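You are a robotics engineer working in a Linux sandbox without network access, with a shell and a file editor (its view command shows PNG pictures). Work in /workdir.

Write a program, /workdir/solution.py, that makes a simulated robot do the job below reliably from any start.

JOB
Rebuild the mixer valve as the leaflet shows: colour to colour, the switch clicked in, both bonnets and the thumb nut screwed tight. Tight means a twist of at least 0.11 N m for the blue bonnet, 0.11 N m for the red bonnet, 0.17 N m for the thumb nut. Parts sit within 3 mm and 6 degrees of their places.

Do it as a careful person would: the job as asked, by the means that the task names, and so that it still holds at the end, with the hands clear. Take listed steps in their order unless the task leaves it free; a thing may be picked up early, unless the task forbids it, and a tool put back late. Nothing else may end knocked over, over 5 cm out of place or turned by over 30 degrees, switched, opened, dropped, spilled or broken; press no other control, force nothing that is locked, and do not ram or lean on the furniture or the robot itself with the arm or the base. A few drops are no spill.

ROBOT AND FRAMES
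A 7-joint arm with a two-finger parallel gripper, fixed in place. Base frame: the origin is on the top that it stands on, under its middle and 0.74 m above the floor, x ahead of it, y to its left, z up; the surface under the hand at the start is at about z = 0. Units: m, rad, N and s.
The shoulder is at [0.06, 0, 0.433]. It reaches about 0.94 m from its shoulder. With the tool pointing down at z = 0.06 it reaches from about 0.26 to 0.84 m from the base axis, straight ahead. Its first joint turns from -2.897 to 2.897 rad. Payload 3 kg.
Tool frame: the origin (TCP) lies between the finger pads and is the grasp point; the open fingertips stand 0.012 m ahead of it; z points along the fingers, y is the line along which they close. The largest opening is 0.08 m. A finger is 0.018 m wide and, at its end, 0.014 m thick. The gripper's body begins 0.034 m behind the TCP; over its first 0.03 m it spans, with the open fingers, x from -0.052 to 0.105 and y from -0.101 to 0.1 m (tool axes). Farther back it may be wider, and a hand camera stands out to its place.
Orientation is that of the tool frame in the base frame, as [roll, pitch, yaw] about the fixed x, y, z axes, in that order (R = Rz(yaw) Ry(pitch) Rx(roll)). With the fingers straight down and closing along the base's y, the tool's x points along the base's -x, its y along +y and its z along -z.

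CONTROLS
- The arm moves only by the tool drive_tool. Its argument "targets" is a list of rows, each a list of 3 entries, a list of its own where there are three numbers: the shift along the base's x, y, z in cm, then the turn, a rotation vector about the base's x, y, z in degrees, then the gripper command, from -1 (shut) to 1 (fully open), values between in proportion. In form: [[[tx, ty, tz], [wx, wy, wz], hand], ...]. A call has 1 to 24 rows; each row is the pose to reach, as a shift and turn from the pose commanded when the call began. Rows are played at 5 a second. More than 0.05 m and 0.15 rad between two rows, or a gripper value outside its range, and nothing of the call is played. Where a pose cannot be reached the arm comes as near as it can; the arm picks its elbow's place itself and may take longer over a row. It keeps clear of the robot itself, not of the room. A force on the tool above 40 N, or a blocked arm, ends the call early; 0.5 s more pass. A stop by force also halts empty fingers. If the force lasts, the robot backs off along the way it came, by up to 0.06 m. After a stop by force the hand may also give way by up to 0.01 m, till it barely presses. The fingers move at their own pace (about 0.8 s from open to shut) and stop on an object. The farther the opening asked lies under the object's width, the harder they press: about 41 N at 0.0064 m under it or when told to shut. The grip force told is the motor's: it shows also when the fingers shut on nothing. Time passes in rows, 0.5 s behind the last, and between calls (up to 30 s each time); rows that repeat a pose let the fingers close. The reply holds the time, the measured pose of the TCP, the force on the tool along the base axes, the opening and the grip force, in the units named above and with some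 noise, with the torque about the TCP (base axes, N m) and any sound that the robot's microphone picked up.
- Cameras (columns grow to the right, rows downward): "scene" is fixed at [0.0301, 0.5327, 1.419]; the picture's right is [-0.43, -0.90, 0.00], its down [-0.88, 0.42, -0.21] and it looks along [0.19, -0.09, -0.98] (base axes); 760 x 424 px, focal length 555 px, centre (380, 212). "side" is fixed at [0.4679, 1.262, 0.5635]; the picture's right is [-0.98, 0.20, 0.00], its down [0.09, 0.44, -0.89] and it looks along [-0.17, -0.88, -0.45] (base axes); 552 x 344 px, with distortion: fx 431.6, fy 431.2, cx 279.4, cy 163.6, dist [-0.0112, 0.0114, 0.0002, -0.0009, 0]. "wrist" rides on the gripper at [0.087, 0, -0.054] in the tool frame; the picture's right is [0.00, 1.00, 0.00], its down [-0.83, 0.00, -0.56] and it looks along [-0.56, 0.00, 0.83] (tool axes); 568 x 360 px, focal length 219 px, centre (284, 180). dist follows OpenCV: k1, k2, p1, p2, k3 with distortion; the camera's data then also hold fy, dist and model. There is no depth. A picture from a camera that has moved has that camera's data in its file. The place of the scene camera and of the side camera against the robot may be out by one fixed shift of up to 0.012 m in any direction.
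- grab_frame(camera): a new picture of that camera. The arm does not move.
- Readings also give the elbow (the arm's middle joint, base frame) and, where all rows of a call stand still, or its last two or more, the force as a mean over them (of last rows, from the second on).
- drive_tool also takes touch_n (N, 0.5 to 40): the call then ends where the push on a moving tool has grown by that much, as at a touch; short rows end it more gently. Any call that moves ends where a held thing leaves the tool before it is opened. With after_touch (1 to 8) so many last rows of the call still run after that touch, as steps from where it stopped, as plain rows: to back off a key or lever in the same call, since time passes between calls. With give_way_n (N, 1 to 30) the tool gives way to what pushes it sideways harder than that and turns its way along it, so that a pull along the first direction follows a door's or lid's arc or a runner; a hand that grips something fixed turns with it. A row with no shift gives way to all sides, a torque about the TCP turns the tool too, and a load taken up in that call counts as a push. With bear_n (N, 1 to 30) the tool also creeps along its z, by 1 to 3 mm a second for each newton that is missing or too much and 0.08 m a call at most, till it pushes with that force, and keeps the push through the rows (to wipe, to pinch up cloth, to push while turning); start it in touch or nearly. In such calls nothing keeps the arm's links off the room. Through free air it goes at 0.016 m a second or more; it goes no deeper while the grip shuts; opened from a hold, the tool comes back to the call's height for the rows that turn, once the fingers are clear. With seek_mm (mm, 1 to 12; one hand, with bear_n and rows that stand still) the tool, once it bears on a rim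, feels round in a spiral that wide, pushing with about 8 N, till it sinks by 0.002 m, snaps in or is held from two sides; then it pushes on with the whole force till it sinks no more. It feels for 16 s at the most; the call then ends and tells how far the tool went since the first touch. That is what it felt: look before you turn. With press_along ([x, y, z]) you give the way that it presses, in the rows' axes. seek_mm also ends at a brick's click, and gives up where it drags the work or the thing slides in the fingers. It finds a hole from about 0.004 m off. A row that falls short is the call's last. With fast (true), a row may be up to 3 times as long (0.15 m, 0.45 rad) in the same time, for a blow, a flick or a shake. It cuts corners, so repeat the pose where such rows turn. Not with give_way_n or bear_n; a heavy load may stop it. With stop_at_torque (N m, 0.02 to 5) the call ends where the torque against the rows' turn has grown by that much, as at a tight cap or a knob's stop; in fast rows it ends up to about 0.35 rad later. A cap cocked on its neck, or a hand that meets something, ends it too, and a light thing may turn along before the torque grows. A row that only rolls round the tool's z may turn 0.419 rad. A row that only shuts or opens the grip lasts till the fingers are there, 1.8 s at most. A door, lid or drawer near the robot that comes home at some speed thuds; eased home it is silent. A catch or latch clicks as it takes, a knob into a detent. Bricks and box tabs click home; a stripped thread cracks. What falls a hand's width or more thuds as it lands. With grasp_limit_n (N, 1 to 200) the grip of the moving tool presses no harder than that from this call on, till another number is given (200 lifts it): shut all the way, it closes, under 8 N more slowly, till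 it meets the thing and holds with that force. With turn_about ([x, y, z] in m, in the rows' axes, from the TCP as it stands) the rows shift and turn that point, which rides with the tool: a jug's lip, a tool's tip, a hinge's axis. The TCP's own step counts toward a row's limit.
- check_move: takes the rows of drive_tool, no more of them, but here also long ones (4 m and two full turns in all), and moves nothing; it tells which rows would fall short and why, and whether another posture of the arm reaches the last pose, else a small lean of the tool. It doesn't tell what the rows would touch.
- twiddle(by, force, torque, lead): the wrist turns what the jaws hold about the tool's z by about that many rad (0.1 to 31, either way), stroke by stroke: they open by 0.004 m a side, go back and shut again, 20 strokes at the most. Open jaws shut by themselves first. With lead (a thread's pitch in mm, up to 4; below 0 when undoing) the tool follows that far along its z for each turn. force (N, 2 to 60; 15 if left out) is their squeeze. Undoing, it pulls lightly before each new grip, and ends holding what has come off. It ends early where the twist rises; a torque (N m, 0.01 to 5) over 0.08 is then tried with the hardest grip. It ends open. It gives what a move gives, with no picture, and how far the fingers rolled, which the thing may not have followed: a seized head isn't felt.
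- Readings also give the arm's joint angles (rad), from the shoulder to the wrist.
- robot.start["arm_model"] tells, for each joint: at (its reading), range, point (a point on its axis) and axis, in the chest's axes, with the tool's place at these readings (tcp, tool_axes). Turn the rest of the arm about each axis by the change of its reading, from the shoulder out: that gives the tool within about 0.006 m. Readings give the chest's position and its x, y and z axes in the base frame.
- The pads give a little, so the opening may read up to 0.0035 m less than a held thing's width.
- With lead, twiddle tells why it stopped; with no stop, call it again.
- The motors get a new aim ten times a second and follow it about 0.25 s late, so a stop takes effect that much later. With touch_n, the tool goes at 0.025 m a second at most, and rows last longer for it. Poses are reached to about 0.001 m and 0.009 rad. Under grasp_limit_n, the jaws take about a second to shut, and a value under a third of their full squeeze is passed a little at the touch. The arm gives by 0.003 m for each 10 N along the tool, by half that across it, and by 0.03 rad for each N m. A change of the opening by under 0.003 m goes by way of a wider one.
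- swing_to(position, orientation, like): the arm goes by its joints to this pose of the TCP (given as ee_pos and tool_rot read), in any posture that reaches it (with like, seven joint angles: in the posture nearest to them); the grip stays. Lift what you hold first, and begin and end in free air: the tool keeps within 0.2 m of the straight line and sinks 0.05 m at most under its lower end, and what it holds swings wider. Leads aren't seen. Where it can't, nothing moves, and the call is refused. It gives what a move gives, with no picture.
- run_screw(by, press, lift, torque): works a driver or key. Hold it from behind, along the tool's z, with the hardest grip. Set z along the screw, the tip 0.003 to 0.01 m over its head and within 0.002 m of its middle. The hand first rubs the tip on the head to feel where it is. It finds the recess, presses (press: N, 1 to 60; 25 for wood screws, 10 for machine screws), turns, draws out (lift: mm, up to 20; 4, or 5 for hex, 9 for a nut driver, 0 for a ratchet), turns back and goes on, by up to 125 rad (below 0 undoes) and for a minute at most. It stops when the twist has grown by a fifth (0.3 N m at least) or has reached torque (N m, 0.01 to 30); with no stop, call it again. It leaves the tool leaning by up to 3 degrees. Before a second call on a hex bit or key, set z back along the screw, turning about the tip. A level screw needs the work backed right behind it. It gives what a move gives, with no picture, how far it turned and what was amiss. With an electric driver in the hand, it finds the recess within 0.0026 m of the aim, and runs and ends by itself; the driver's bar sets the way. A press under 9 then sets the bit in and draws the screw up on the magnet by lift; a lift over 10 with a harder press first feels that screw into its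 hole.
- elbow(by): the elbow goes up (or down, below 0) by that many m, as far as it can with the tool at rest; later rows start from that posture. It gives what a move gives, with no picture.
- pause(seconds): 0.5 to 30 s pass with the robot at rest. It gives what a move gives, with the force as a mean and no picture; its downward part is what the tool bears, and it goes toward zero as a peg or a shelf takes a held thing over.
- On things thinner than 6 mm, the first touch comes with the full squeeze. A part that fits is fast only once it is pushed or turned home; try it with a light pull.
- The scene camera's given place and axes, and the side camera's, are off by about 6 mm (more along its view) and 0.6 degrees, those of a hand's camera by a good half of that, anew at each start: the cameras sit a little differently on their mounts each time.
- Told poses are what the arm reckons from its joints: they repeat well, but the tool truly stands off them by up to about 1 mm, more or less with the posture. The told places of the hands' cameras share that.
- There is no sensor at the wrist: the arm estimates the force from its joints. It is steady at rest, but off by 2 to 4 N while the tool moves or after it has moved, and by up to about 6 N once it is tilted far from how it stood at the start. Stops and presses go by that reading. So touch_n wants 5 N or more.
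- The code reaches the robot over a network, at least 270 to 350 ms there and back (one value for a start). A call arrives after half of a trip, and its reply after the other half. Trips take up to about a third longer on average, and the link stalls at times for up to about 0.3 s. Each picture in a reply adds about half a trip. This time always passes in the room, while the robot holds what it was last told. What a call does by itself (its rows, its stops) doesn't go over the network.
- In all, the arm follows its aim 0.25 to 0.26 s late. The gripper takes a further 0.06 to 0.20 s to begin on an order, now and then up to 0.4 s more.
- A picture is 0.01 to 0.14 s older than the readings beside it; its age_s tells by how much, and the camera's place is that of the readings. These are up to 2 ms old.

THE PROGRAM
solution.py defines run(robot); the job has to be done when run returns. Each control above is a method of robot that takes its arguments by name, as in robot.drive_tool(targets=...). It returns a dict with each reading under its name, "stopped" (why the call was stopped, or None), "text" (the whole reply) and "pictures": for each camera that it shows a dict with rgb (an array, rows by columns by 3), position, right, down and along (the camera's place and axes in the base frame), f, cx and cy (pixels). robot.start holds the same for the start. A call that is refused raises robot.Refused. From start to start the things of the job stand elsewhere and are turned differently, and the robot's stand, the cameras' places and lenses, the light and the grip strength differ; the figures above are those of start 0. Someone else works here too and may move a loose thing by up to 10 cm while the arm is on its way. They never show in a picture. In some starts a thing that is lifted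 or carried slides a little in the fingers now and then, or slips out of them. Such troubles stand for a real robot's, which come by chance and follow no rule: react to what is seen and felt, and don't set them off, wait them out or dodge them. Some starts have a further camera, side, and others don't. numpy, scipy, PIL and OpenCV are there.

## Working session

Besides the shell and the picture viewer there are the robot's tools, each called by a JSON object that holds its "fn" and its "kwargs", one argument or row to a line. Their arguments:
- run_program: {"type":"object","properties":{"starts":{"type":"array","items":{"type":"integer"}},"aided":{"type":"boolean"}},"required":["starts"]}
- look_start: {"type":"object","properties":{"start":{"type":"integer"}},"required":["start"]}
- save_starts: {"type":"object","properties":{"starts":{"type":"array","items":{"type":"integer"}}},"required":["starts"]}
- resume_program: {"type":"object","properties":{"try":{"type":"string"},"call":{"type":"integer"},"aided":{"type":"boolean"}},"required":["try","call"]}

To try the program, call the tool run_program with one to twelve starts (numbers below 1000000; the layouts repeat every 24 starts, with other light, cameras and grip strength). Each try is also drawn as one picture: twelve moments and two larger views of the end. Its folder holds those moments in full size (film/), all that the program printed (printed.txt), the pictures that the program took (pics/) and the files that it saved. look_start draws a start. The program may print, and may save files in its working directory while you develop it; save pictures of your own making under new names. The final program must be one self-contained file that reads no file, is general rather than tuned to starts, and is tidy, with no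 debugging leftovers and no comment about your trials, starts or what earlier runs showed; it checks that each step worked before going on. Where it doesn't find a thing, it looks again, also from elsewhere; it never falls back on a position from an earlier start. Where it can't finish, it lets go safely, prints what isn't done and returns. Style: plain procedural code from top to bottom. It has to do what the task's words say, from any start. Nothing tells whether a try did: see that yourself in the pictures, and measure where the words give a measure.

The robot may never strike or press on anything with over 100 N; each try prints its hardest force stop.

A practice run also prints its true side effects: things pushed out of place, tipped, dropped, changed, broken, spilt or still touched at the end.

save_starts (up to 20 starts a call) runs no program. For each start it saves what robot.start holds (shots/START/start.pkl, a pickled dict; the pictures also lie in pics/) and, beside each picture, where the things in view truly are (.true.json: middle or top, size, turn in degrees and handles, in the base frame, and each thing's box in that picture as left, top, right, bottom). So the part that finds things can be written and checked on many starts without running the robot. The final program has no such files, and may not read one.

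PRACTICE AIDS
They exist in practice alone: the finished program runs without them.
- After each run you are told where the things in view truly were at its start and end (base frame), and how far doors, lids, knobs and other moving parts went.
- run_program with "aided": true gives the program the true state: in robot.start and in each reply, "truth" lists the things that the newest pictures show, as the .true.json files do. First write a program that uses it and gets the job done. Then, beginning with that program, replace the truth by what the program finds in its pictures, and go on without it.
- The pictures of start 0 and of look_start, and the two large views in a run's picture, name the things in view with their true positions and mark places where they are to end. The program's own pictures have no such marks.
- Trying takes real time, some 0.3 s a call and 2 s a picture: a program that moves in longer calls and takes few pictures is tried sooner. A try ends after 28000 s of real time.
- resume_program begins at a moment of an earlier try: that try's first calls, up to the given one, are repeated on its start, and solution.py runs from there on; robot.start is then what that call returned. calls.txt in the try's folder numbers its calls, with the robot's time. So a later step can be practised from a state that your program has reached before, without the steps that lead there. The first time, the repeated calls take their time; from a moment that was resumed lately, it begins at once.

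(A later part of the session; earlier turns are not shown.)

{"fn": "run_program", "kwargs": {
  "starts": [0],
  "aided": true
}}

```text
start 0: the program ran to its end; ended at 23 s after 20 calls; force stops 0; side effects: none; picture: runs/004_start0/film.png
truly, at the start (base frame, m): ceramic sleeve middle [0.301, 0.427, 0.015], turned -117.0 degrees; white piston middle [0.533, 0.554, 0.009], turned -100.0 degrees; flow spring middle [0.543, 0.612, 0.009], turned -104.0 degrees; steel core middle [0.519, 0.367, 0.015], turned -145.0 degrees; brass tube middle [0.625, 0.456, 0.019], turned -106.0 degrees; blue coil middle [0.519, 0.29, 0.016], turned -161.0 degrees; ceramic sleeve middle [0.238, 0.389, 0.015], turned -104.0 degrees; white piston middle [0.165, 0.292, 0.009], turned -166.0 degrees; steel core middle [0.193, 0.382, 0.015], turned -135.0 degrees; brass tube middle [0.153, 0.21, 0.019], turned -132.0 degrees; red coil middle [0.478, 0.203, 0.016], turned -158.0 degrees; steel yoke middle [0.629, 0.377, 0.009], turned -145.0 degrees; cola tile middle [0.284, 0.05, 0.014], turned -133.0 degrees; blue bonnet middle [0.434, 0.453, 0.02], turned -151.0 degrees; red bonnet middle [0.298, 0.201, 0.02], turned -102.0 degrees; thumb nut middle [0.588, 0.649, 0.007], turned -164.0 degrees
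truly, at the end (base frame, m): ceramic sleeve middle [0.301, 0.427, 0.015], turned -117.0 degrees; white piston middle [0.533, 0.554, 0.009], turned -100.0 degrees; flow spring middle [0.543, 0.612, 0.009], turned -104.0 degrees; steel core middle [0.519, 0.367, 0.015], turned -145.0 degrees; brass tube middle [0.625, 0.456, 0.019], turned -106.0 degrees; blue coil middle [0.519, 0.29, 0.016], turned -161.0 degrees; ceramic sleeve middle [0.238, 0.389, 0.015], turned -104.0 degrees; white piston middle [0.165, 0.292, 0.009], turned -166.0 degrees; steel core middle [0.193, 0.382, 0.015], turned -135.0 degrees; brass tube middle [0.153, 0.21, 0.019], turned -132.0 degrees; red coil middle [0.478, 0.203, 0.016], turned -158.0 degrees; steel yoke middle [0.629, 0.377, 0.009], turned -145.0 degrees; cola tile middle [0.284, 0.05, 0.014], turned -133.0 degrees; blue bonnet middle [0.434, 0.453, 0.02], turned -151.0 degrees; red bonnet middle [0.298, 0.201, 0.02], turned -102.0 degrees; thumb nut middle [0.588, 0.649, 0.007], turned -164.0 degrees
, -1.1, -1.1]
ft_torque: [0.17, 0.15, 0.1]
grip_width: 0.0799
grip_force: 0.0
joint angles: [0.33, 0.286, -0.077, 2.416, -1.058, 0.433, 2.077]
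elbow: [0.2209, 0.048, 0.713]
joints allow a turn about the tool's z of: [0.0, -5.76]
chest position: [0.0001, -0.0, 0.433]
chest axes: [[1.0, 0.0, 0.0], [0.0, 1.0, 0.0], [0.0, 0.0, 1.0]] []
0.9577221870422363 dict_keys(['stopped', 'text', 'taken', 'truth', 'pictures']) taken
1.3187692165374756 time_s: 16.8
ee_pos: [0.5205, 0.1442, 0.1274]
tool_rot: [3.14, 0.45, 2.293]
contact_force: [0.9, -1.2, -1.1]
ft_torque: [0.16, 0.05, 0.01]
grip_width: 0.0799
grip_force: 0.0
joint angles: [0.986, 0.555, -0.63, 2.431, -0.775, 0.166, 2.059]
elbow: [0.2239, 0.1589, 0.6659]
joints allow a turn about the tool's z of: [1.396, -5.934]
chest position: [0.0001, -0.0, 0.433]
chest axes: [[1.0, 0.0, 0.0], [0.0, 1.0, 0.0], [0.0, 0.0, 1.0]] []
0.9855442047119141 dict_keys(['stopped', 'text', 'taken', 'truth', 'pictures']) taken
1.5059475898742676 time_s: 18.9
ee_pos: [0.6196, 0.2336, 0.1257]
tool_rot: [-3.136, 0.448, 2.295]
contact_force: [-0.6, -1.8, -0.2]
ft_torque: [0.22, 0.07, 0.11]
grip_width: 0.0799
grip_force: 0.0
joint angles: [0.932, 0.745, -0.485, 2.021, -0.328, 0.389, 1.723]
elbow: [0.251, 0.1919, 0.6161]
joints allow a turn about the tool's z of: [1.222, -5.76]
chest position: [0.0001, -0.0, 0.433]
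chest axes: [[1.0, 0.0, 0.0], [0.0, 1.0, 0.0], [0.0, 0.0, 1.0]] []
1.8659296035766602 dict_keys(['stopped', 'text', 'taken', 'truth', 'pictures']) taken
1.4186127185821533 time_s: 21.1
ee_pos: [0.7212, 0.3226, 0.1263]
tool_rot: [-3.136, 0.448, 2.295]
contact_force: [0.2, -2.2, -0.6]
ft_torque: [0.1, -0.02, 0.24]
grip_width: 0.0799
grip_force: 0.0
joint angles: [0.803, 1.025, -0.365, 1.403, -0.211, 0.71, 1.621]
elbow: [0.2959, 0.2029, 0.5309]
joints allow a turn about the tool's z of: [0.873, -5.585]
chest position: [0.0001, -0.0, 0.433]
chest axes: [[1.0, 0.0, 0.0], [0.0, 1.0, 0.0], [0.0, 0.0, 1.0]] []
0.9224653244018555 dict_keys(['stopped', 'text', 'taken', 'truth', 'pictures']) taken
1.4936902523040771 time_s: 23.2
ee_pos: [0.7212, 0.3227, 0.2767]
tool_rot: [3.141, 0.449, 2.295]
contact_force: [0.9, -1.4, -0.6]
ft_torque: [0.19, 0.23, 0.09]
grip_width: 0.0799
grip_force: 0.0
joint angles: [0.84, 0.752, -0.394, 1.477, -0.229, 0.887, 1.541]
elbow: [0.2649, 0.181, 0.612]
joints allow a turn about the tool's z of: [1.047, -5.411]
chest position: [0.0001, -0.0, 0.433]
chest axes: [[1.0, 0.0, 0.0], [0.0, 1.0, 0.0], [0.0, 0.0, 1.0]] []
```

```bash
cd /workdir; ls -R runs/004_start0; head -c 6000 runs/004_start0/printed.txt; cat runs/004_start0/calls.txt | cut -c1-200
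python3 - <<'E'
import cv2,glob,numpy as np
fs=sorted(glob.glob('runs/004_start0/pics/*wrist.png'))
print(fs)
ims=[cv2.rotate(cv2.imread(f),cv2.ROTATE_180) for f in fs[-9:]]
ims=ims[0:3]+ims[3:6][::-1]+ims[6:9]
cv2.imwrite('tmp/a.png',np.vstack([np.hstack(ims[i*3:i*3+3][::-1]) for i in range(3)]))
E
```

```text
runs/004_start0:
calls.txt
film
film.png
pics
printed.txt
solution.py

runs/004_start0/film:
00_0s.png
01_0s.png
02_6s.png
03_6s.png
04_6s.png
05_13s.png
06_13s.png
07_19s.png
08_19s.png
09_19s.png
10_23s.png
11_23s.png

runs/004_start0/pics:
000_scene.json
000_scene.png
000_side.json
000_side.png
000_wrist.json
000_wrist.png
003_wrist.json
003_wrist.png
006_wrist.json
006_wrist.png
008_wrist.json
008_wrist.png
010_wrist.json
010_wrist.png
013_wrist.json
013_wrist.png
015_wrist.json
015_wrist.png
017_wrist.json
017_wrist.png
020_wrist.json
020_wrist.png
022_wrist.json
022_wrist.png
/workdir/runs/004_start0 ['Refused', 'start']
dict_keys(['stopped', 'text', 'time_s', 'ee_pos', 'tool_rot', 'contact_force', 'ft_torque', 'grip_width', 'grip_force', 'joint angles', 'elbow', 'chest position', 'chest axes', 'truth', 'pictures', 'arm_model'])
[{'name': 'ceramic sleeve', 'centre': [0.301, 0.427, 0.015], 'size': [0.019, 0.019, 0.03], 'yaw': -117.0, 'tilt': 0, 'foot_top_z': [0.0, 0.03]}, {'name': 'white piston', 'centre': [0.533, 0.554, 0.009], 'size': [0.012, 0.012, 0.018], 'yaw': -100.0, 'tilt': 0, 'foot_top_z': [0.0, 0.018]}, {'name': 'flow spring', 'centre': [0.543, 0.612, 0.009], 'size': [0.012, 0.011, 0.018], 'yaw': -104.0, 'tilt': 0, 'foot_top_z': [0.0, 0.018]}, {'name': 'steel core', 'centre': [0.519, 0.367, 0.015], 'size': [0.012, 0.012, 0.03], 'yaw': -145.0, 'tilt': 0, 'foot_top_z': [0.0, 0.03]}, {'name': 'brass tube', 'centre': [0.625, 0.456, 0.019], 'size': [0.017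, 0.017, 0.038], 'yaw': -106.0, 'tilt': 0, 'foot_top_z': [0.0, 0.038]}, {'name': 'blue coil', 'centre': [0.519, 0.29, 0.016], 'size': [0.03, 0.03, 0.032], 'yaw': -161.0, 'tilt': 0, 'foot_top_z': [0.0, 0.032]}, {'name': 'ceramic sleeve', 'centre': [0.238, 0.389, 0.015], 'size': [0.019, 0.019, 0.03], 'yaw': -104.0, 'tilt': 0, 'foot_top_z': [0.0, 0.03]}, {'name': 'white piston', 'centre': [0.165, 0.292, 0.009], 'size': [0.012, 0.012, 0.018], 'yaw': -166.0, 'tilt': 0, 'foot_top_z': [0.0, 0.018]}, {'name': 'steel core', 'centre': [0.193, 0.382, 0.015], 'size': [0.012, 0.012, 0.03], 'yaw': -135.0, 'tilt': 0, 'foot_top_z': [0.0, 0.03]}, {'name': 'brass tube', 'centre': [0.153, 0.21, 0.019], 'size': [0.017, 0.017, 0.038], 'yaw': -132.0, 'tilt': 0, 'foot_top_z': [0.0, 0.038]}, {'name': 'red coil', 'centre': [0.478, 0.203, 0.016], 'size': [0.03, 0.03, 0.032], 'yaw': -158.0, 'tilt': 0, 'foot_top_z': [0.0, 0.032]}, {'name': 'steel yoke', 'centre': [0.629, 0.377, 0.009], 'size': [0.078, 0.026, 0.017], 'yaw': -145.0, 'tilt': 0, 'foot_top_z': [0.0, 0.017]}, {'name': 'cola tile', 'centre': [0.284, 0.05, 0.014], 'size': [0.044, 0.01, 0.028], 'yaw': -133.0, 'tilt': 0, 'foot_top_z': [0.0, 0.028]}, {'name': 'blue bonnet', 'centre': [0.434, 0.453, 0.02], 'size': [0.033, 0.033, 0.04], 'yaw': -151.0, 'tilt': 0, 'foot_top_z': [0.0, 0.04]}, {'name': 'red bonnet', 'centre': [0.298, 0.201, 0.02], 'size': [0.033, 0.033, 0.04], 'yaw': -102.0, 'tilt': 0, 'foot_top_z': [0.0, 0.04]}, {'name': 'thumb nut', 'centre': [0.588, 0.649, 0.007], 'size': [0.025, 0.025, 0.014], 'yaw': -164.0, 'tilt': 0, 'foot_top_z': [0.0, 0.014]}]
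[[-0.5964  0.7491  0.2883]
 [ 0.6743  0.6624 -0.326 ]
 [-0.4352  0.     -0.9002]]
1.6442489624023438 time_s: 2.1
ee_pos: [0.4505, 0.25, 0.3801]
tool_rot: [3.138, 0.452, 2.292]
contact_force: [1.1, -1.4, -0.8]
ft_torque: [-0.06, 0.13, 0.02]
grip_width: 0.0799
grip_force: 0.1
joint angles: [0.194, -0.206, 0.499, 2.447, -0.456, 0.909, 1.822]
elbow: [0.0589, 0.04, 0.7571]
joints allow a turn about the tool's z of: [1.222, -5.585]
chest position: [0.0001, -0.0, 0.433]
chest axes: [[1.0, 0.0, 0.0], [0.0, 1.0, 0.0], [0.0, 0.0, 1.0]] []
1.5805482864379883 time_s: 4.1
ee_pos: [0.5762, 0.0797, 0.2736]
tool_rot: [-3.141, 0.449, 2.299]
contact_force: [0.1, -0.5, -0.7]
ft_torque: [0.04, 0.1, 0.08]
grip_width: 0.0799
grip_force: 0.1
joint angles: [-0.063, 0.134, 0.257, 2.4, -0.888, 0.546, 1.789]
elbow: [0.1829, 0.013, 0.735]
joints allow a turn about the tool's z of: [0.175, -5.411]
chest position: [0.0001, -0.0, 0.433]
chest axes: [[1.0, 0.0, 0.0], [0.0, 1.0, 0.0], [0.0, 0.0, 1.0]] []
1.0405683517456055 dict_keys(['stopped', 'text', 'taken', 'truth', 'pictures']) taken
1.3585882186889648 time_s: 6.3
ee_pos: [0.677, 0.1704, 0.273]
tool_rot: [-3.138, 0.448, 2.297]
contact_force: [0.1, -1.8, 0.4]
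ft_torque: [0.24, 0.1, 0.03]
grip_width: 0.0799
grip_force: 0.0
joint angles: [0.065, 0.442, 0.293, 1.95, -0.827, 0.764, 1.778]
elbow: [0.2651, 0.0368, 0.6848]
joints allow a turn about the tool's z of: [0.349, -5.585]
chest position: [0.0001, -0.0, 0.433]
chest axes: [[1.0, 0.0, 0.0], [0.0, 1.0, 0.0], [0.0, 0.0, 1.0]] []
1.2991819381713867 dict_keys(['stopped', 'text', 'taken', 'truth', 'pictures']) taken
1.351597785949707 time_s: 8.4
ee_pos: [0.7777, 0.2595, 0.2726]
tool_rot: [-3.138, 0.446, 2.297]
contact_force: [-0.5, -1.6, 0.0]
ft_torque: [0.21, 0.06, 0.1]
grip_width: 0.0799
grip_force: 0.1
joint angles: [0.225, 0.817, 0.286, 1.328, -0.766, 1.018, 1.672]
elbow: [0.3318, 0.086, 0.5918]
joints allow a turn about the tool's z of: [1.047, -5.411]
chest position: [0.0001, -0.0, 0.433]
chest axes: [[1.0, 0.0, 0.0], [0.0, 1.0, 0.0], [0.0, 0.0, 1.0]] []
0.9231746196746826 dict_keys(['stopped', 'text', 'taken', 'truth', 'pictures']) taken
1.160163164138794 time_s: 10.4
ee_pos: [0.7483, 0.2932, 0.196]
tool_rot: [3.14, 0.452, 2.293]
contact_force: [1.3, -0.7, -0.2]
ft_torque: [0.03, 0.21, 0.0]
grip_width: 0.0799
grip_force: 0.3
joint angles: [0.278, 0.901, 0.274, 1.374, -0.843, 0.937, 1.82]
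elbow: [0.3391, 0.1029, 0.567]
joints allow a turn about the tool's z of: [1.047, -5.585]
chest position: [0.0001, -0.0, 0.433]
chest axes: [[1.0, 0.0, 0.0], [0.0, 1.0, 0.0], [0.0, 0.0, 1.0]] []
0.9553964138031006 dict_keys(['stopped', 'text', 'taken', 'truth', 'pictures']) taken
1.4888947010040283 time_s: 12.7
ee_pos: [0.6471, 0.2036, 0.1956]
tool_rot: [3.14, 0.45, 2.295]
contact_force: [0.7, -1.1, -0.1]
ft_torque: [0.11, 0.14, 0.01]
grip_width: 0.0799
grip_force: 0.1
joint angles: [0.18, 0.553, 0.223, 1.977, -0.944, 0.681, 1.979]
elbow: [0.2881, 0.06, 0.659]
joints allow a turn about the tool's z of: [1.396, -5.76]
chest position: [0.0001, -0.0, 0.433]
chest axes: [[1.0, -0.0001, 0.0], [0.0001, 1.0, 0.0], [0.0, 0.0, 1.0]] []
1.3347594738006592 dict_keys(['stopped', 'text', 'taken', 'truth', 'pictures']) taken
1.2789559364318848 time_s: 14.8
ee_pos: [0.5459, 0.115, 0.1961]
tool_rot: [3.136, 0.45, 2.295]
contact_force: [0.0, -1.1, -1.1]
ft_torque: [0.17, 0.15, 0.1]
grip_width: 0.0799
grip_force: 0.0
joint angles: [0.33, 0.286, -0.077, 2.416, -1.058, 0.433, 2.0771 2.1 s drive_tool
2 4.1 s drive_tool
3 4.5 s grab_frame
4 6.3 s drive_tool
5 6.6 s grab_frame
6 8.4 s drive_tool
7 8.8 s grab_frame
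8 10.4 s drive_tool
9 10.7 s grab_frame
10 12.7 s drive_tool
11 13.0 s grab_frame
12 14.8 s drive_tool
13 15.1 s grab_frame
14 16.8 s drive_tool
15 17.1 s grab_frame
16 18.9 s drive_tool
17 19.2 s grab_frame
18 21.1 s drive_tool
19 21.4 s grab_frame
20 23.2 s drive_tool
['runs/004_start0/pics/000_wrist.png', 'runs/004_start0/pics/003_wrist.png', 'runs/004_start0/pics/006_wrist.png', 'runs/004_start0/pics/008_wrist.png', 'runs/004_start0/pics/010_wrist.png', 'runs/004_start0/pics/013_wrist.png', 'runs/004_start0/pics/015_wrist.png', 'runs/004_start0/pics/017_wrist.png', 'runs/004_start0/pics/020_wrist.png', 'runs/004_start0/pics/022_wrist.png']
```

View /workdir/tmp/a.png

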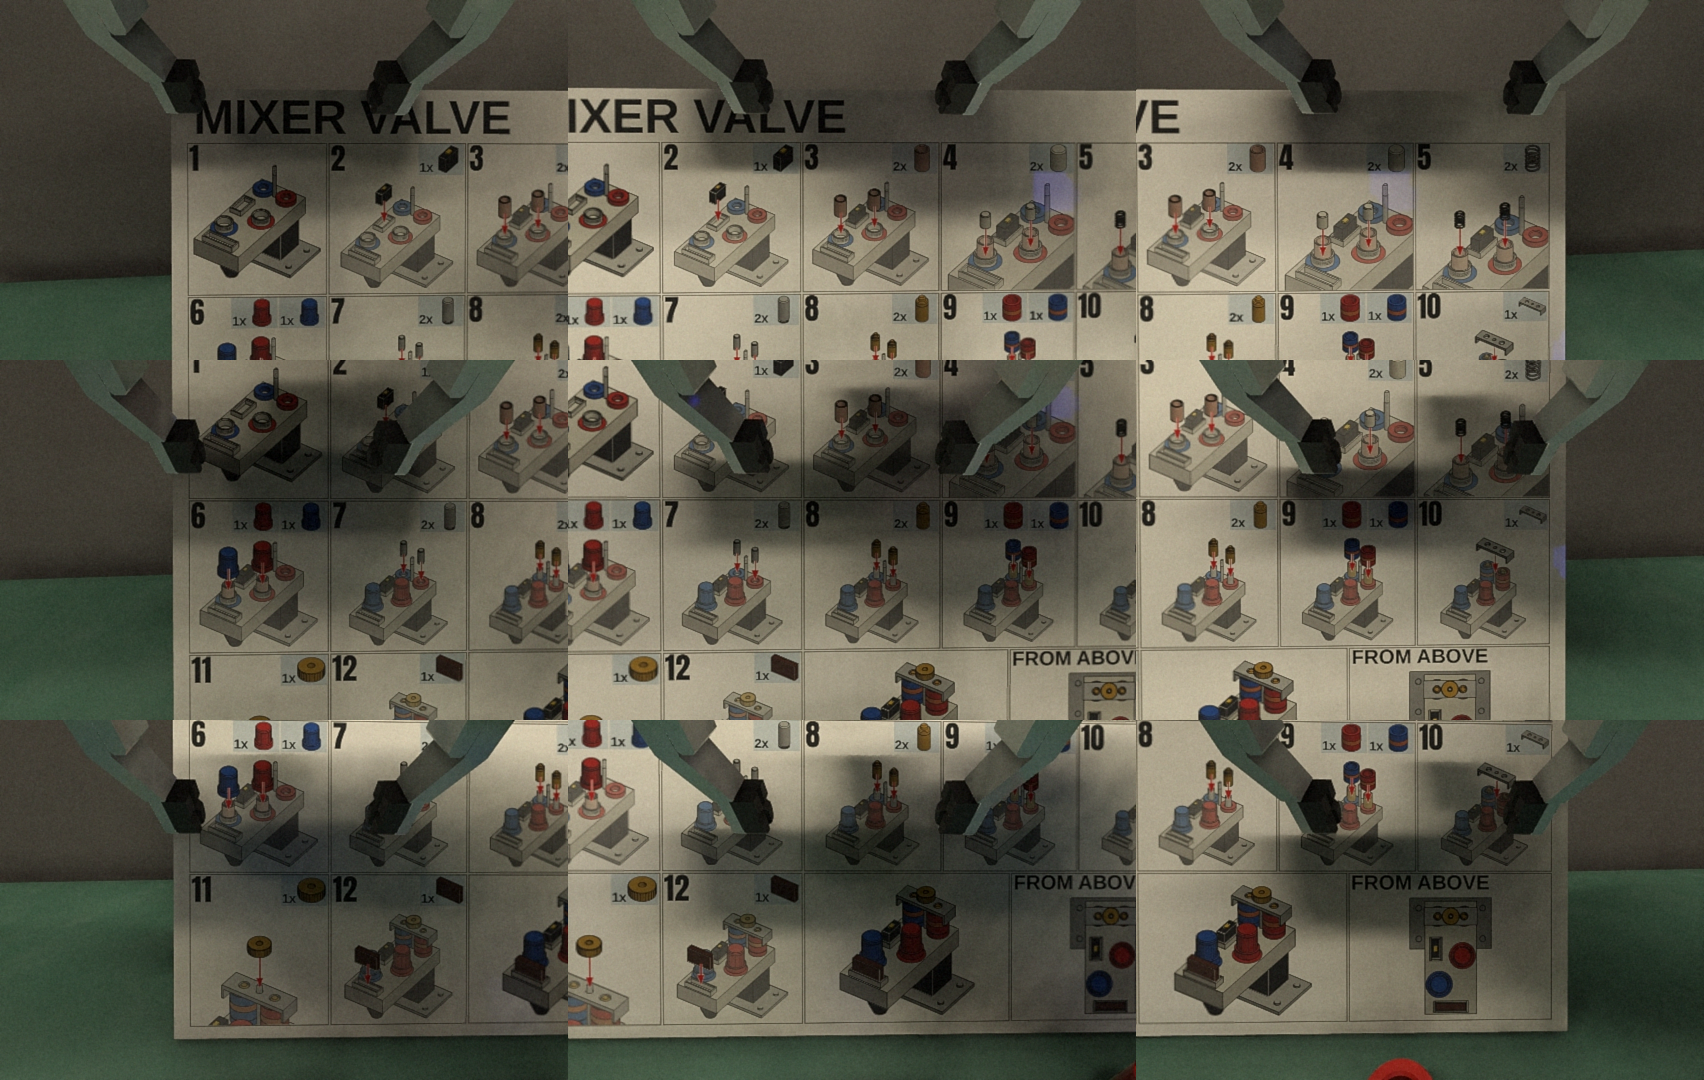

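```bash
cd /workdir; python3 - <<'E'
import cv2,glob,numpy as np
fs=sorted(glob.glob('runs/004_start0/pics/*wrist.png'))
ims=[cv2.rotate(cv2.imread(f),cv2.ROTATE_180) for f in fs[-9:]]
def z(im,x0,y0,x1,y1,s=3.3):
    a=im[y0:y1,x0:x1].astype(np.float32)
    bg=cv2.GaussianBlur(cv2.dilate(a,np.ones((45,45))),(0,0),15)
    a=np.clip(a/bg*255,0,255).astype(np.uint8)
    return cv2.resize(a,None,fx=s,fy=s,interpolation=cv2.INTER_CUBIC)
cv2.imwrite('tmp/a.png',np.vstack([z(ims[1],0,140,568,300),z(ims[4],0,135,568,295),z(ims[7],0,150,568,310)]))
cv2.imwrite('tmp/b.png',np.vstack([z(ims[6],20,150,420,310,4.5),z(ims[2],180,140,580,300,4.5*400/388)[:, :1800]]))
E
```

```text
(no output)
```

View /workdir/tmp/a.png

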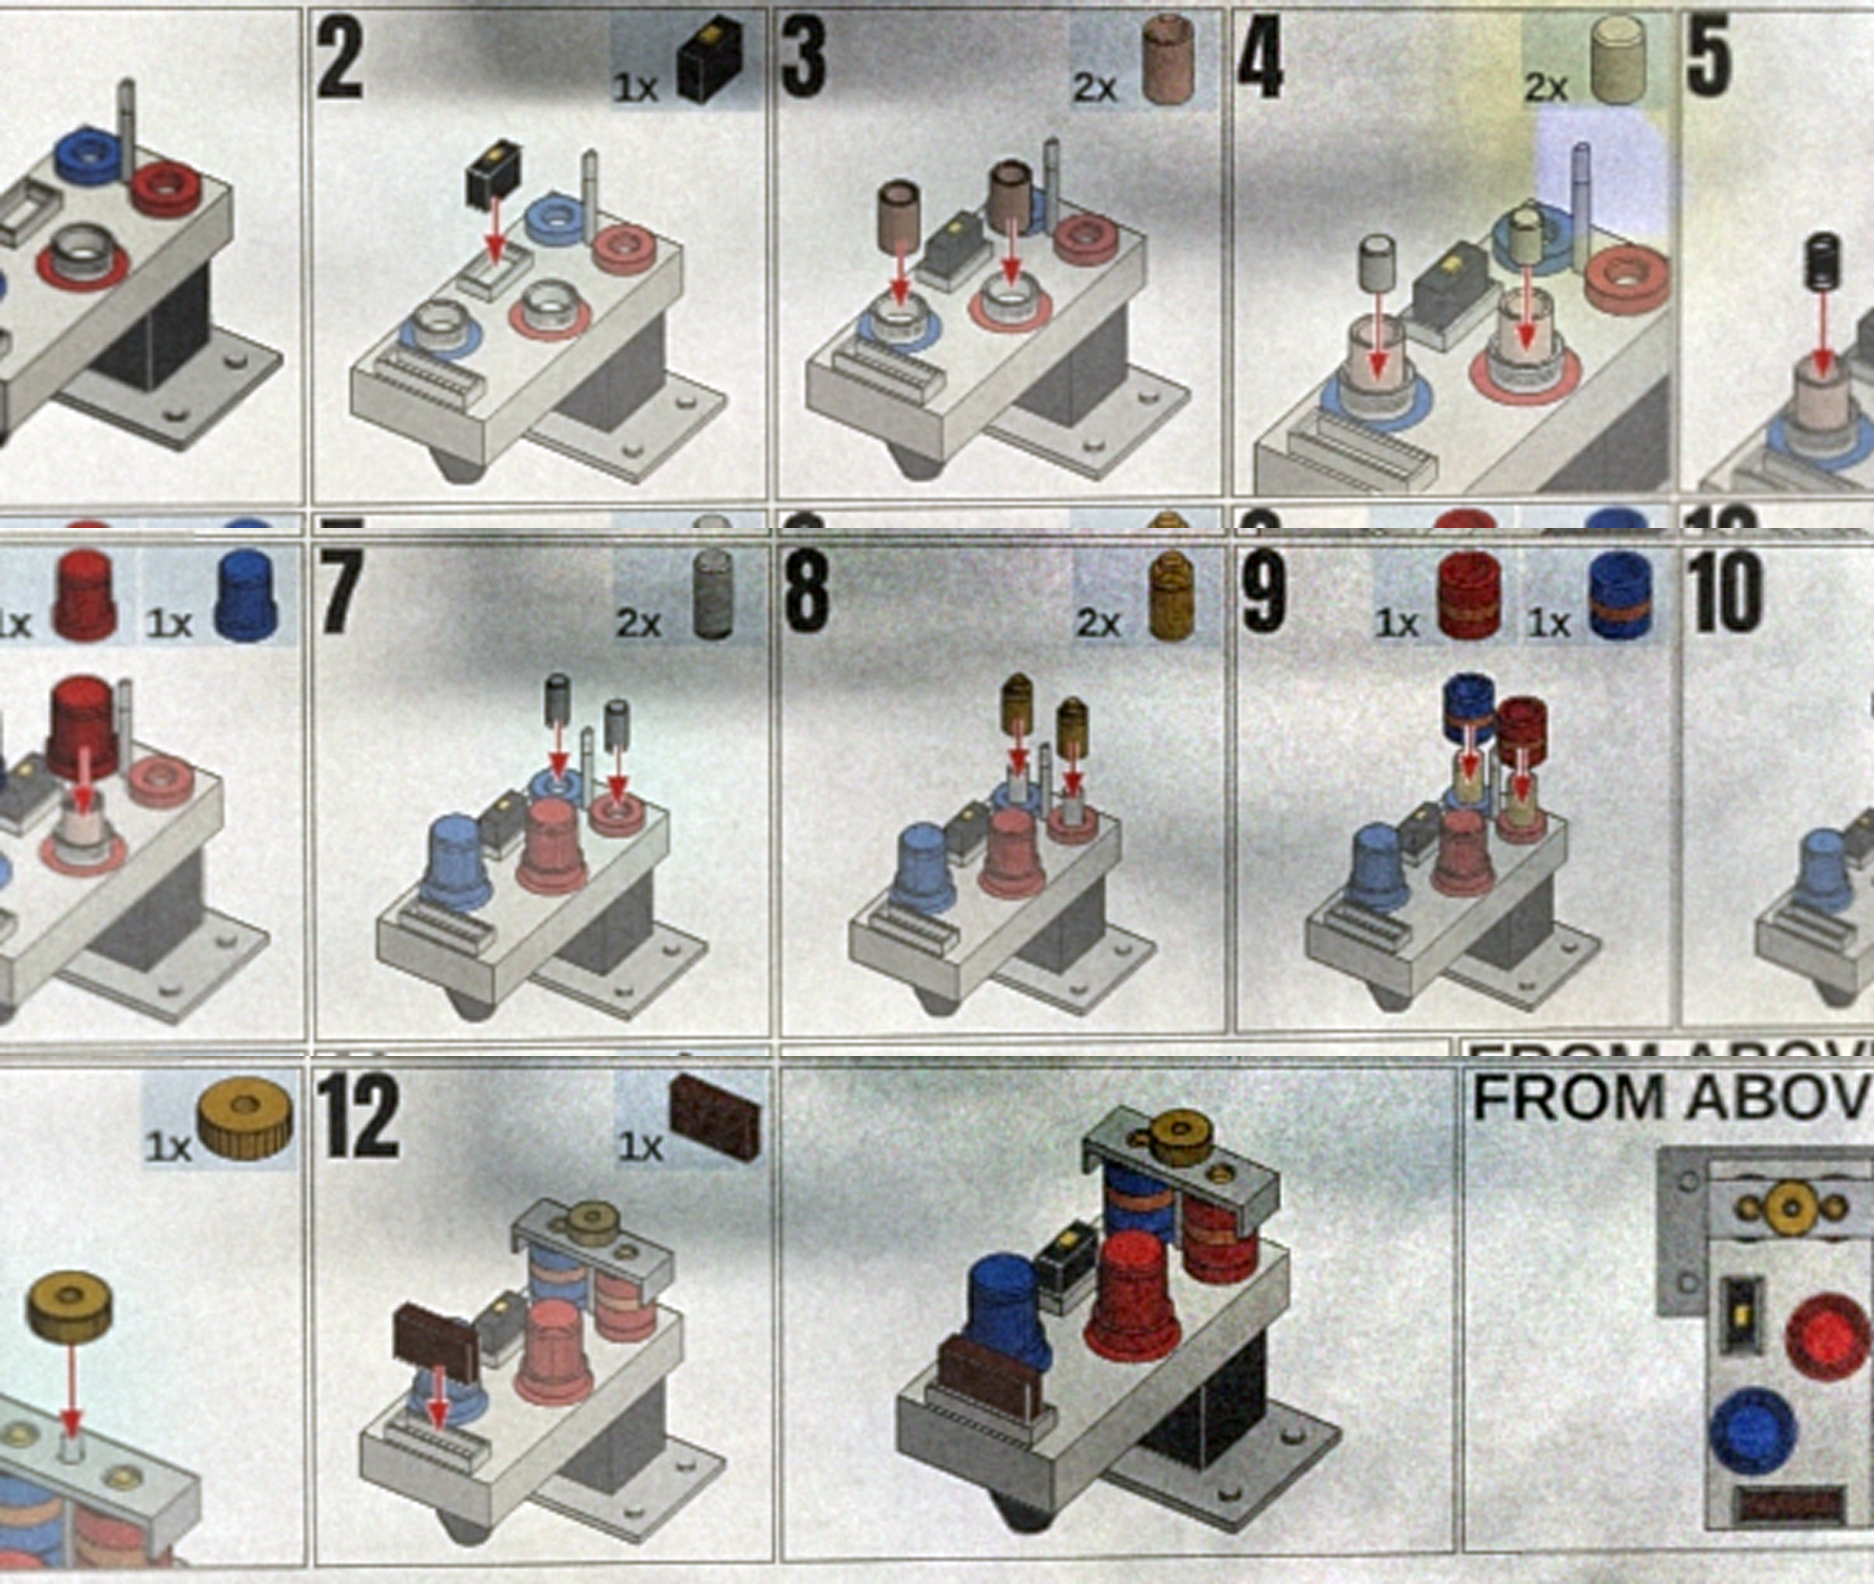

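View /workdir/tmp/b.png

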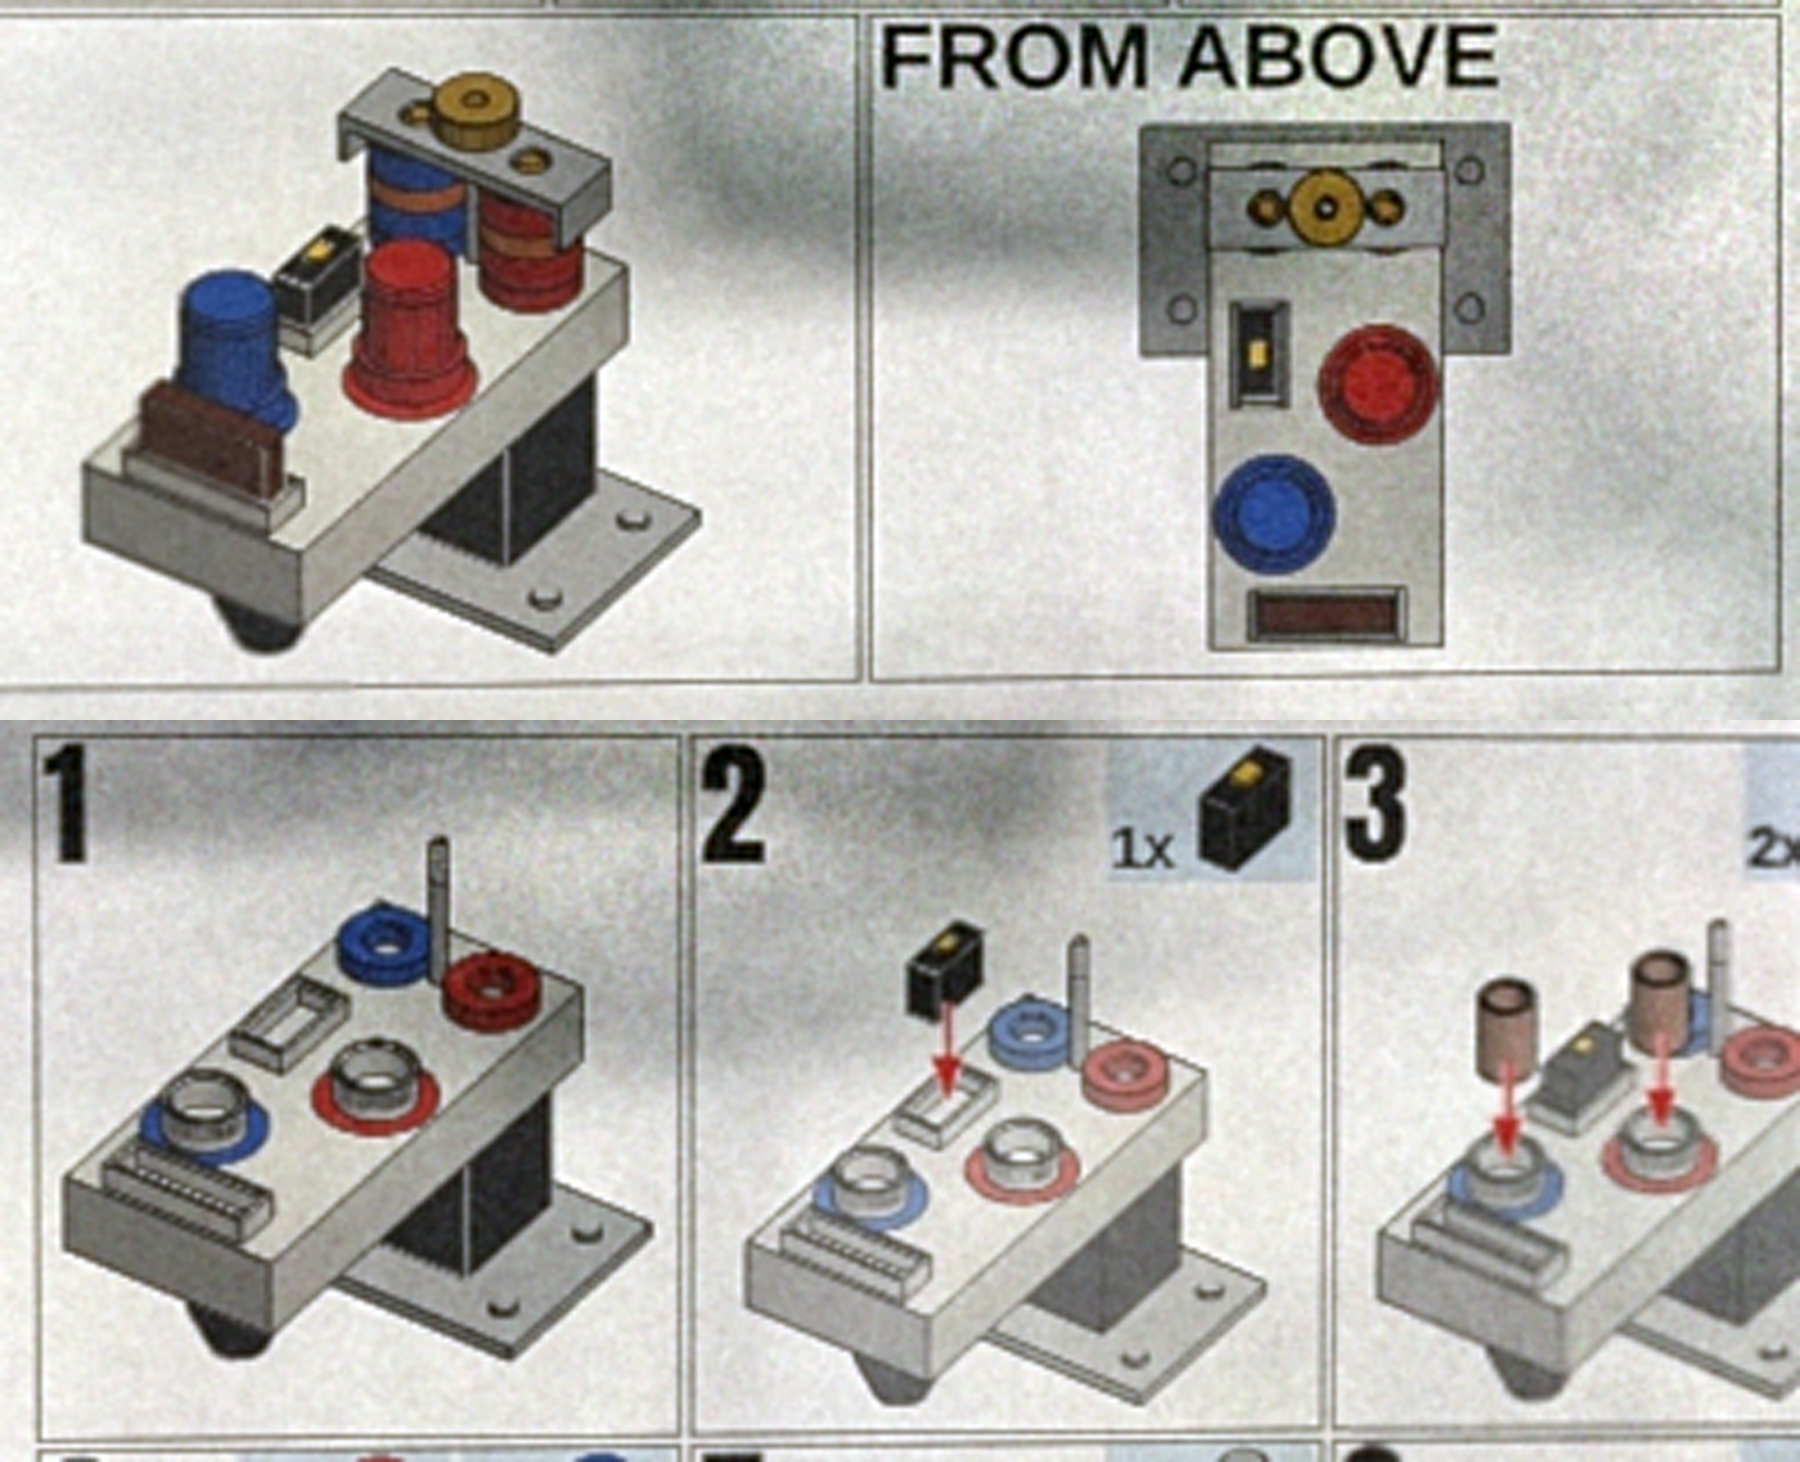

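View /workdir/runs/004_start0/film.png

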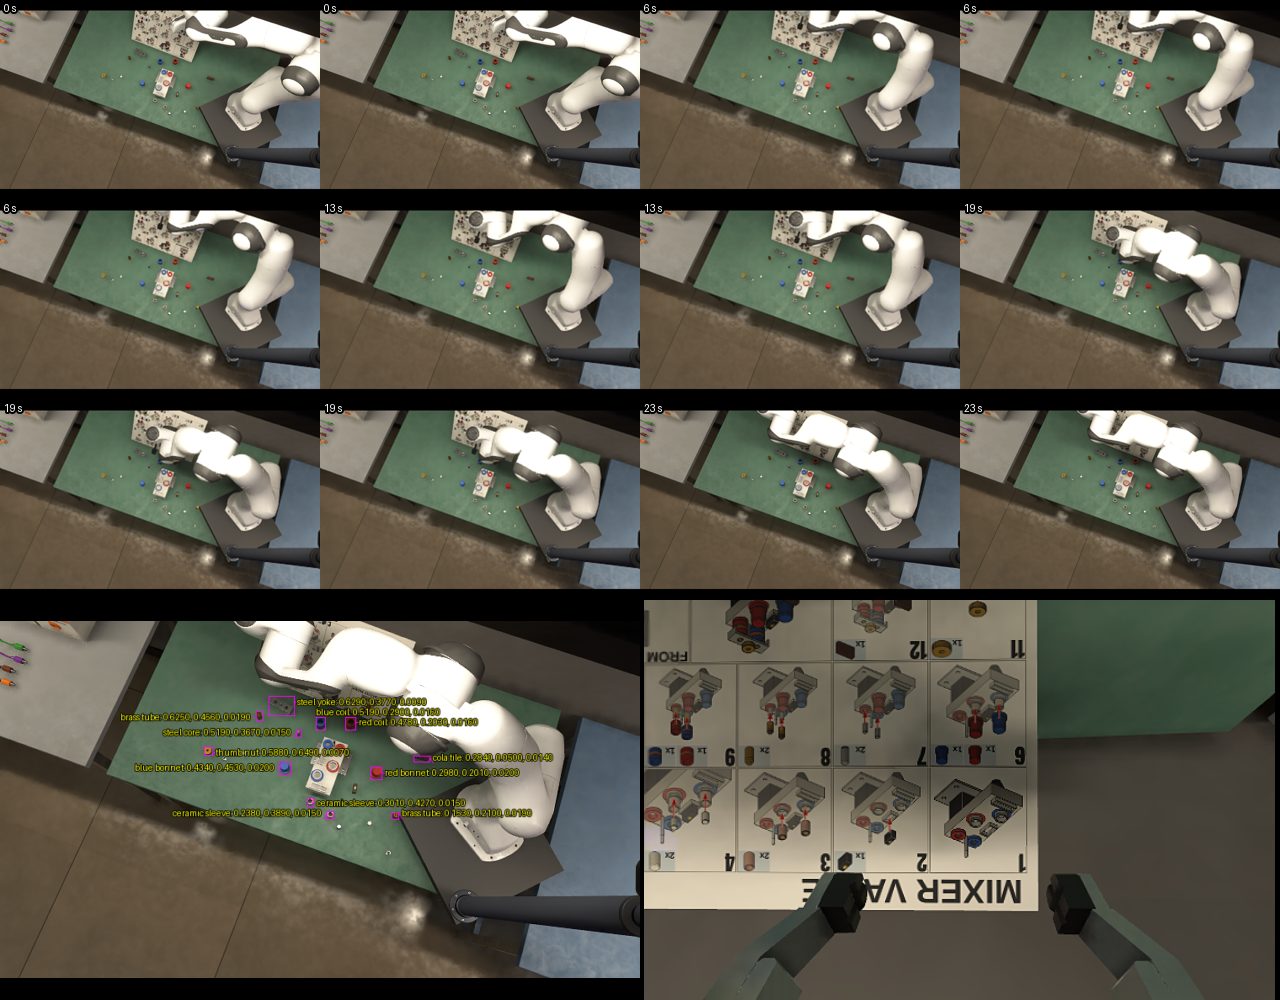

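```bash
cd /workdir; python3 - <<'E'
import cv2,numpy as np
for cam in ['wrist']:
    ims=[cv2.imread(f'shots/{i}/pics/000_{cam}.png') for i in range(24)]
    ims=[cv2.resize(im,(426,270),interpolation=cv2.INTER_AREA) for im in ims]
    cv2.imwrite(f'tmp/all_{cam}.png',np.vstack([np.hstack(ims[i*4:i*4+4]) for i in range(6)]))
E
python3 -c "
import cv2; print(cv2.imread('/workdir/runs/004_start0/film/11_23s.png').shape)"
```

```text
(400, 640, 3)
```

```bash
cd /workdir; cat > tools/dev.py <<'E'
import numpy as np, time, os, pickle
from scipy.spatial.transform import Rotation as Rot
np.set_printoptions(precision=4,suppress=True,linewidth=150)
class S: pass
def init(robot):
    S.robot=robot; S.log=[]; S.grip=1; upd(robot.start)
def upd(r):
    S.r=r
    if 'ee_pos' in r:
        S.p=np.array(r['ee_pos']); S.R=Rot.from_euler('xyz',r['tool_rot']).as_matrix(); S.q=np.array(r['joint angles'])
    return r
def down(yaw):
    # yaw: direction of tool x (camera side) in the base frame
    c,s=np.cos(yaw),np.sin(yaw)
    return np.array([[c,s,0],[s,-c,0],[0,0,-1.]])
def go(p1,R1=None,grip=None,step=0.045,hold=0,**kw):
    if R1 is None: R1=S.R
    if grip is not None: S.grip=grip
    w=Rot.from_matrix(R1@S.R.T).as_rotvec(); d=np.array(p1)-S.p
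    N=int(max(np.linalg.norm(d)/step,np.linalg.norm(w)/0.14))+1
    rows=[[list(d*100*(i+1)/N),list(np.degrees(w)*(i+1)/N),S.grip] for i in range(N)]
    rows+=[rows[-1]]*hold
    r=upd(S.robot.drive_tool(targets=rows,**kw))
    if r['stopped']: print('STOP',r['stopped'])
    return r
def pic(tag='',cam='wrist'):
    c=S.robot.grab_frame(camera=cam)['pictures'][cam]
    S.log.append(dict(tag=tag,cam=c,p=S.p.copy(),R=S.R.copy(),q=S.q.copy(),w=S.r['grip_width']))
    return c
def save(): pickle.dump(S.log,open('log.pkl','wb'))
E
cat > solution.py <<'E'
import sys; sys.path.insert(0,'/workdir/tools')
from dev import *
def run(robot):
    init(robot)
    c=np.array([0.375,0.325,0])
    go([0.38,0.32,0.35])
    az=np.arctan2(c[1],c[0]-0.06)
    go(c+[0,0,0.30],down(az+np.pi))
    print(S.r['text'])
    for a in np.radians([-50,-100]): 
        go(c+[0,0,0.19],down(az+np.pi+a))
    for a in np.radians([-110,-65,-20,25,70,115,160,200]):
        go(c+[0,0,0.19],down(az+np.pi+a),hold=1); pic('body'); print(np.degrees(a).round(),S.p,S.q)
    go(S.p,down(az+np.pi+1.7))
    go(S.p,down(az+np.pi))
    for g in [1,0.5,0,-0.5,-1]:
        go(S.p,grip=g,hold=2); pic('grip'); print(S.r['grip_width'],S.r['grip_force'])
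    go(S.p,grip=1)
    save()
E
```

```text
(no output)
```

{"fn": "run_program", "kwargs": {
  "starts": [0]
}}

```text
start 0: the program ran to its end; ended at 49 s after 33 calls; force stops 0; side effects: none; picture: runs/005_start0/film.png
truly, at the start (base frame, m): ceramic sleeve middle [0.301, 0.427, 0.015], turned -117.0 degrees; white piston middle [0.533, 0.554, 0.009], turned -100.0 degrees; flow spring middle [0.543, 0.612, 0.009], turned -104.0 degrees; steel core middle [0.519, 0.367, 0.015], turned -145.0 degrees; brass tube middle [0.625, 0.456, 0.019], turned -106.0 degrees; blue coil middle [0.519, 0.29, 0.016], turned -161.0 degrees; ceramic sleeve middle [0.238, 0.389, 0.015], turned -104.0 degrees; white piston middle [0.165, 0.292, 0.009], turned -166.0 degrees; steel core middle [0.193, 0.382, 0.015], turned -135.0 degrees; brass tube middle [0.153, 0.21, 0.019], turned -132.0 degrees; red coil middle [0.478, 0.203, 0.016], turned -158.0 degrees; steel yoke middle [0.629, 0.377, 0.009], turned -145.0 degrees; cola tile middle [0.284, 0.05, 0.014], turned -133.0 degrees; blue bonnet middle [0.434, 0.453, 0.02], turned -151.0 degrees; red bonnet middle [0.298, 0.201, 0.02], turned -102.0 degrees; thumb nut middle [0.588, 0.649, 0.007], turned -164.0 degrees
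truly, at the end (base frame, m): ceramic sleeve middle [0.301, 0.427, 0.015], turned -117.0 degrees; white piston middle [0.533, 0.554, 0.009], turned -100.0 degrees; flow spring middle [0.543, 0.612, 0.009], turned -104.0 degrees; steel core middle [0.519, 0.367, 0.015], turned -145.0 degrees; brass tube middle [0.625, 0.456, 0.019], turned -106.0 degrees; blue coil middle [0.519, 0.29, 0.016], turned -161.0 degrees; ceramic sleeve middle [0.238, 0.389, 0.015], turned -104.0 degrees; white piston middle [0.165, 0.292, 0.009], turned -166.0 degrees; steel core middle [0.193, 0.382, 0.015], turned -135.0 degrees; brass tube middle [0.153, 0.21, 0.019], turned -132.0 degrees; red coil middle [0.478, 0.203, 0.016], turned -158.0 degrees; steel yoke middle [0.629, 0.377, 0.009], turned -145.0 degrees; cola tile middle [0.284, 0.05, 0.014], turned -133.0 degrees; blue bonnet middle [0.434, 0.453, 0.02], turned -151.0 degrees; red bonnet middle [0.298, 0.201, 0.02], turned -102.0 degrees; thumb nut middle [0.588, 0.649, 0.007], turned -164.0 degrees
time_s: 3.7
ee_pos: [0.3755, 0.3241, 0.2993]
tool_rot: [-3.141, -0.005, -2.334]
contact_force: [1.5, -0.4, -1.1]
ft_torque: [0.01, 0.23, 0.09]
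grip_width: 0.0799
grip_force: 0.0
joint angles: [0.541, -0.072, 0.26, 2.534, 0.03, 0.682, -0.031]
elbow: [0.0981, 0.047, 0.7541]
joints allow a turn about the tool's z of: [2.094, -3.491]
chest position: [0.0001, -0.0, 0.433]
chest axes: [[1.0, 0.0, 0.0], [0.0, 1.0, 0.0], [0.0, 0.0, 1.0]]
-110.0 [0.3752 0.3251 0.19  ] [ 0.766  0.215  0.031  2.552 -0.017  0.377  1.927]
-65.0 [0.3749 0.3243 0.19  ] [ 0.634  0.216  0.15   2.555 -0.093  0.377  1.197]
-20.0 [0.3749 0.3252 0.1898] [ 0.503  0.223  0.271  2.552 -0.171  0.38   0.478]
25.0 [0.3753 0.3251 0.1899] [ 0.358  0.237  0.401  2.546 -0.243  0.391 -0.262]
70.0 [0.3748 0.3248 0.1901] [ 0.211  0.253  0.534  2.546 -0.335  0.393 -0.983]
115.0 [0.3745 0.3249 0.1899] [ 0.061  0.283  0.667  2.539 -0.45   0.412 -1.684]
160.0 [0.3756 0.3256 0.1904] [-0.093  0.333  0.806  2.52  -0.578  0.456 -2.379]
200.0 [0.3748 0.325  0.1903] [-0.209  0.382  0.909  2.512 -0.681  0.489 -3.005]
0.0799 0.0
0.0601 0.0
0.04 0.1
0.02 0.1
0.0 31.5
```

```bash
cd /workdir; python3 - <<'E'
import cv2,pickle,numpy as np
L=pickle.load(open('runs/005_start0/log.pkl','rb'))
ims=[l['cam']['rgb'][...,::-1] for l in L]
ims=ims[:8]+[ims[-1]]
cv2.imwrite('tmp/a.png',np.vstack([np.hstack(ims[i*3:i*3+3]) for i in range(3)]))
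for l in L[:3]:
    c=l['cam']; print(l['R'].T@(c['position']-l['p']), l['R'].T@c['along'], l['R'].T@c['right'],c['age_s'])
E
```

```text
[ 0.08577591 -0.000407   -0.05349942] [-0.56281281 -0.00095255  0.82660257] [0.00173561 0.9999957  0.00240736] 0.041
[ 0.08625332 -0.00066739 -0.05337162] [-0.56073737 -0.00214513  0.8280276 ] [-0.00141701  0.99998972  0.00171021] 0.028
[ 0.08684981 -0.0007842  -0.05349753] [-5.61775030e-01 -7.35590804e-04  8.27207981e-01] [-1.13404175e-03  1.00006212e+00  1.07131657e-04] 0.015
```

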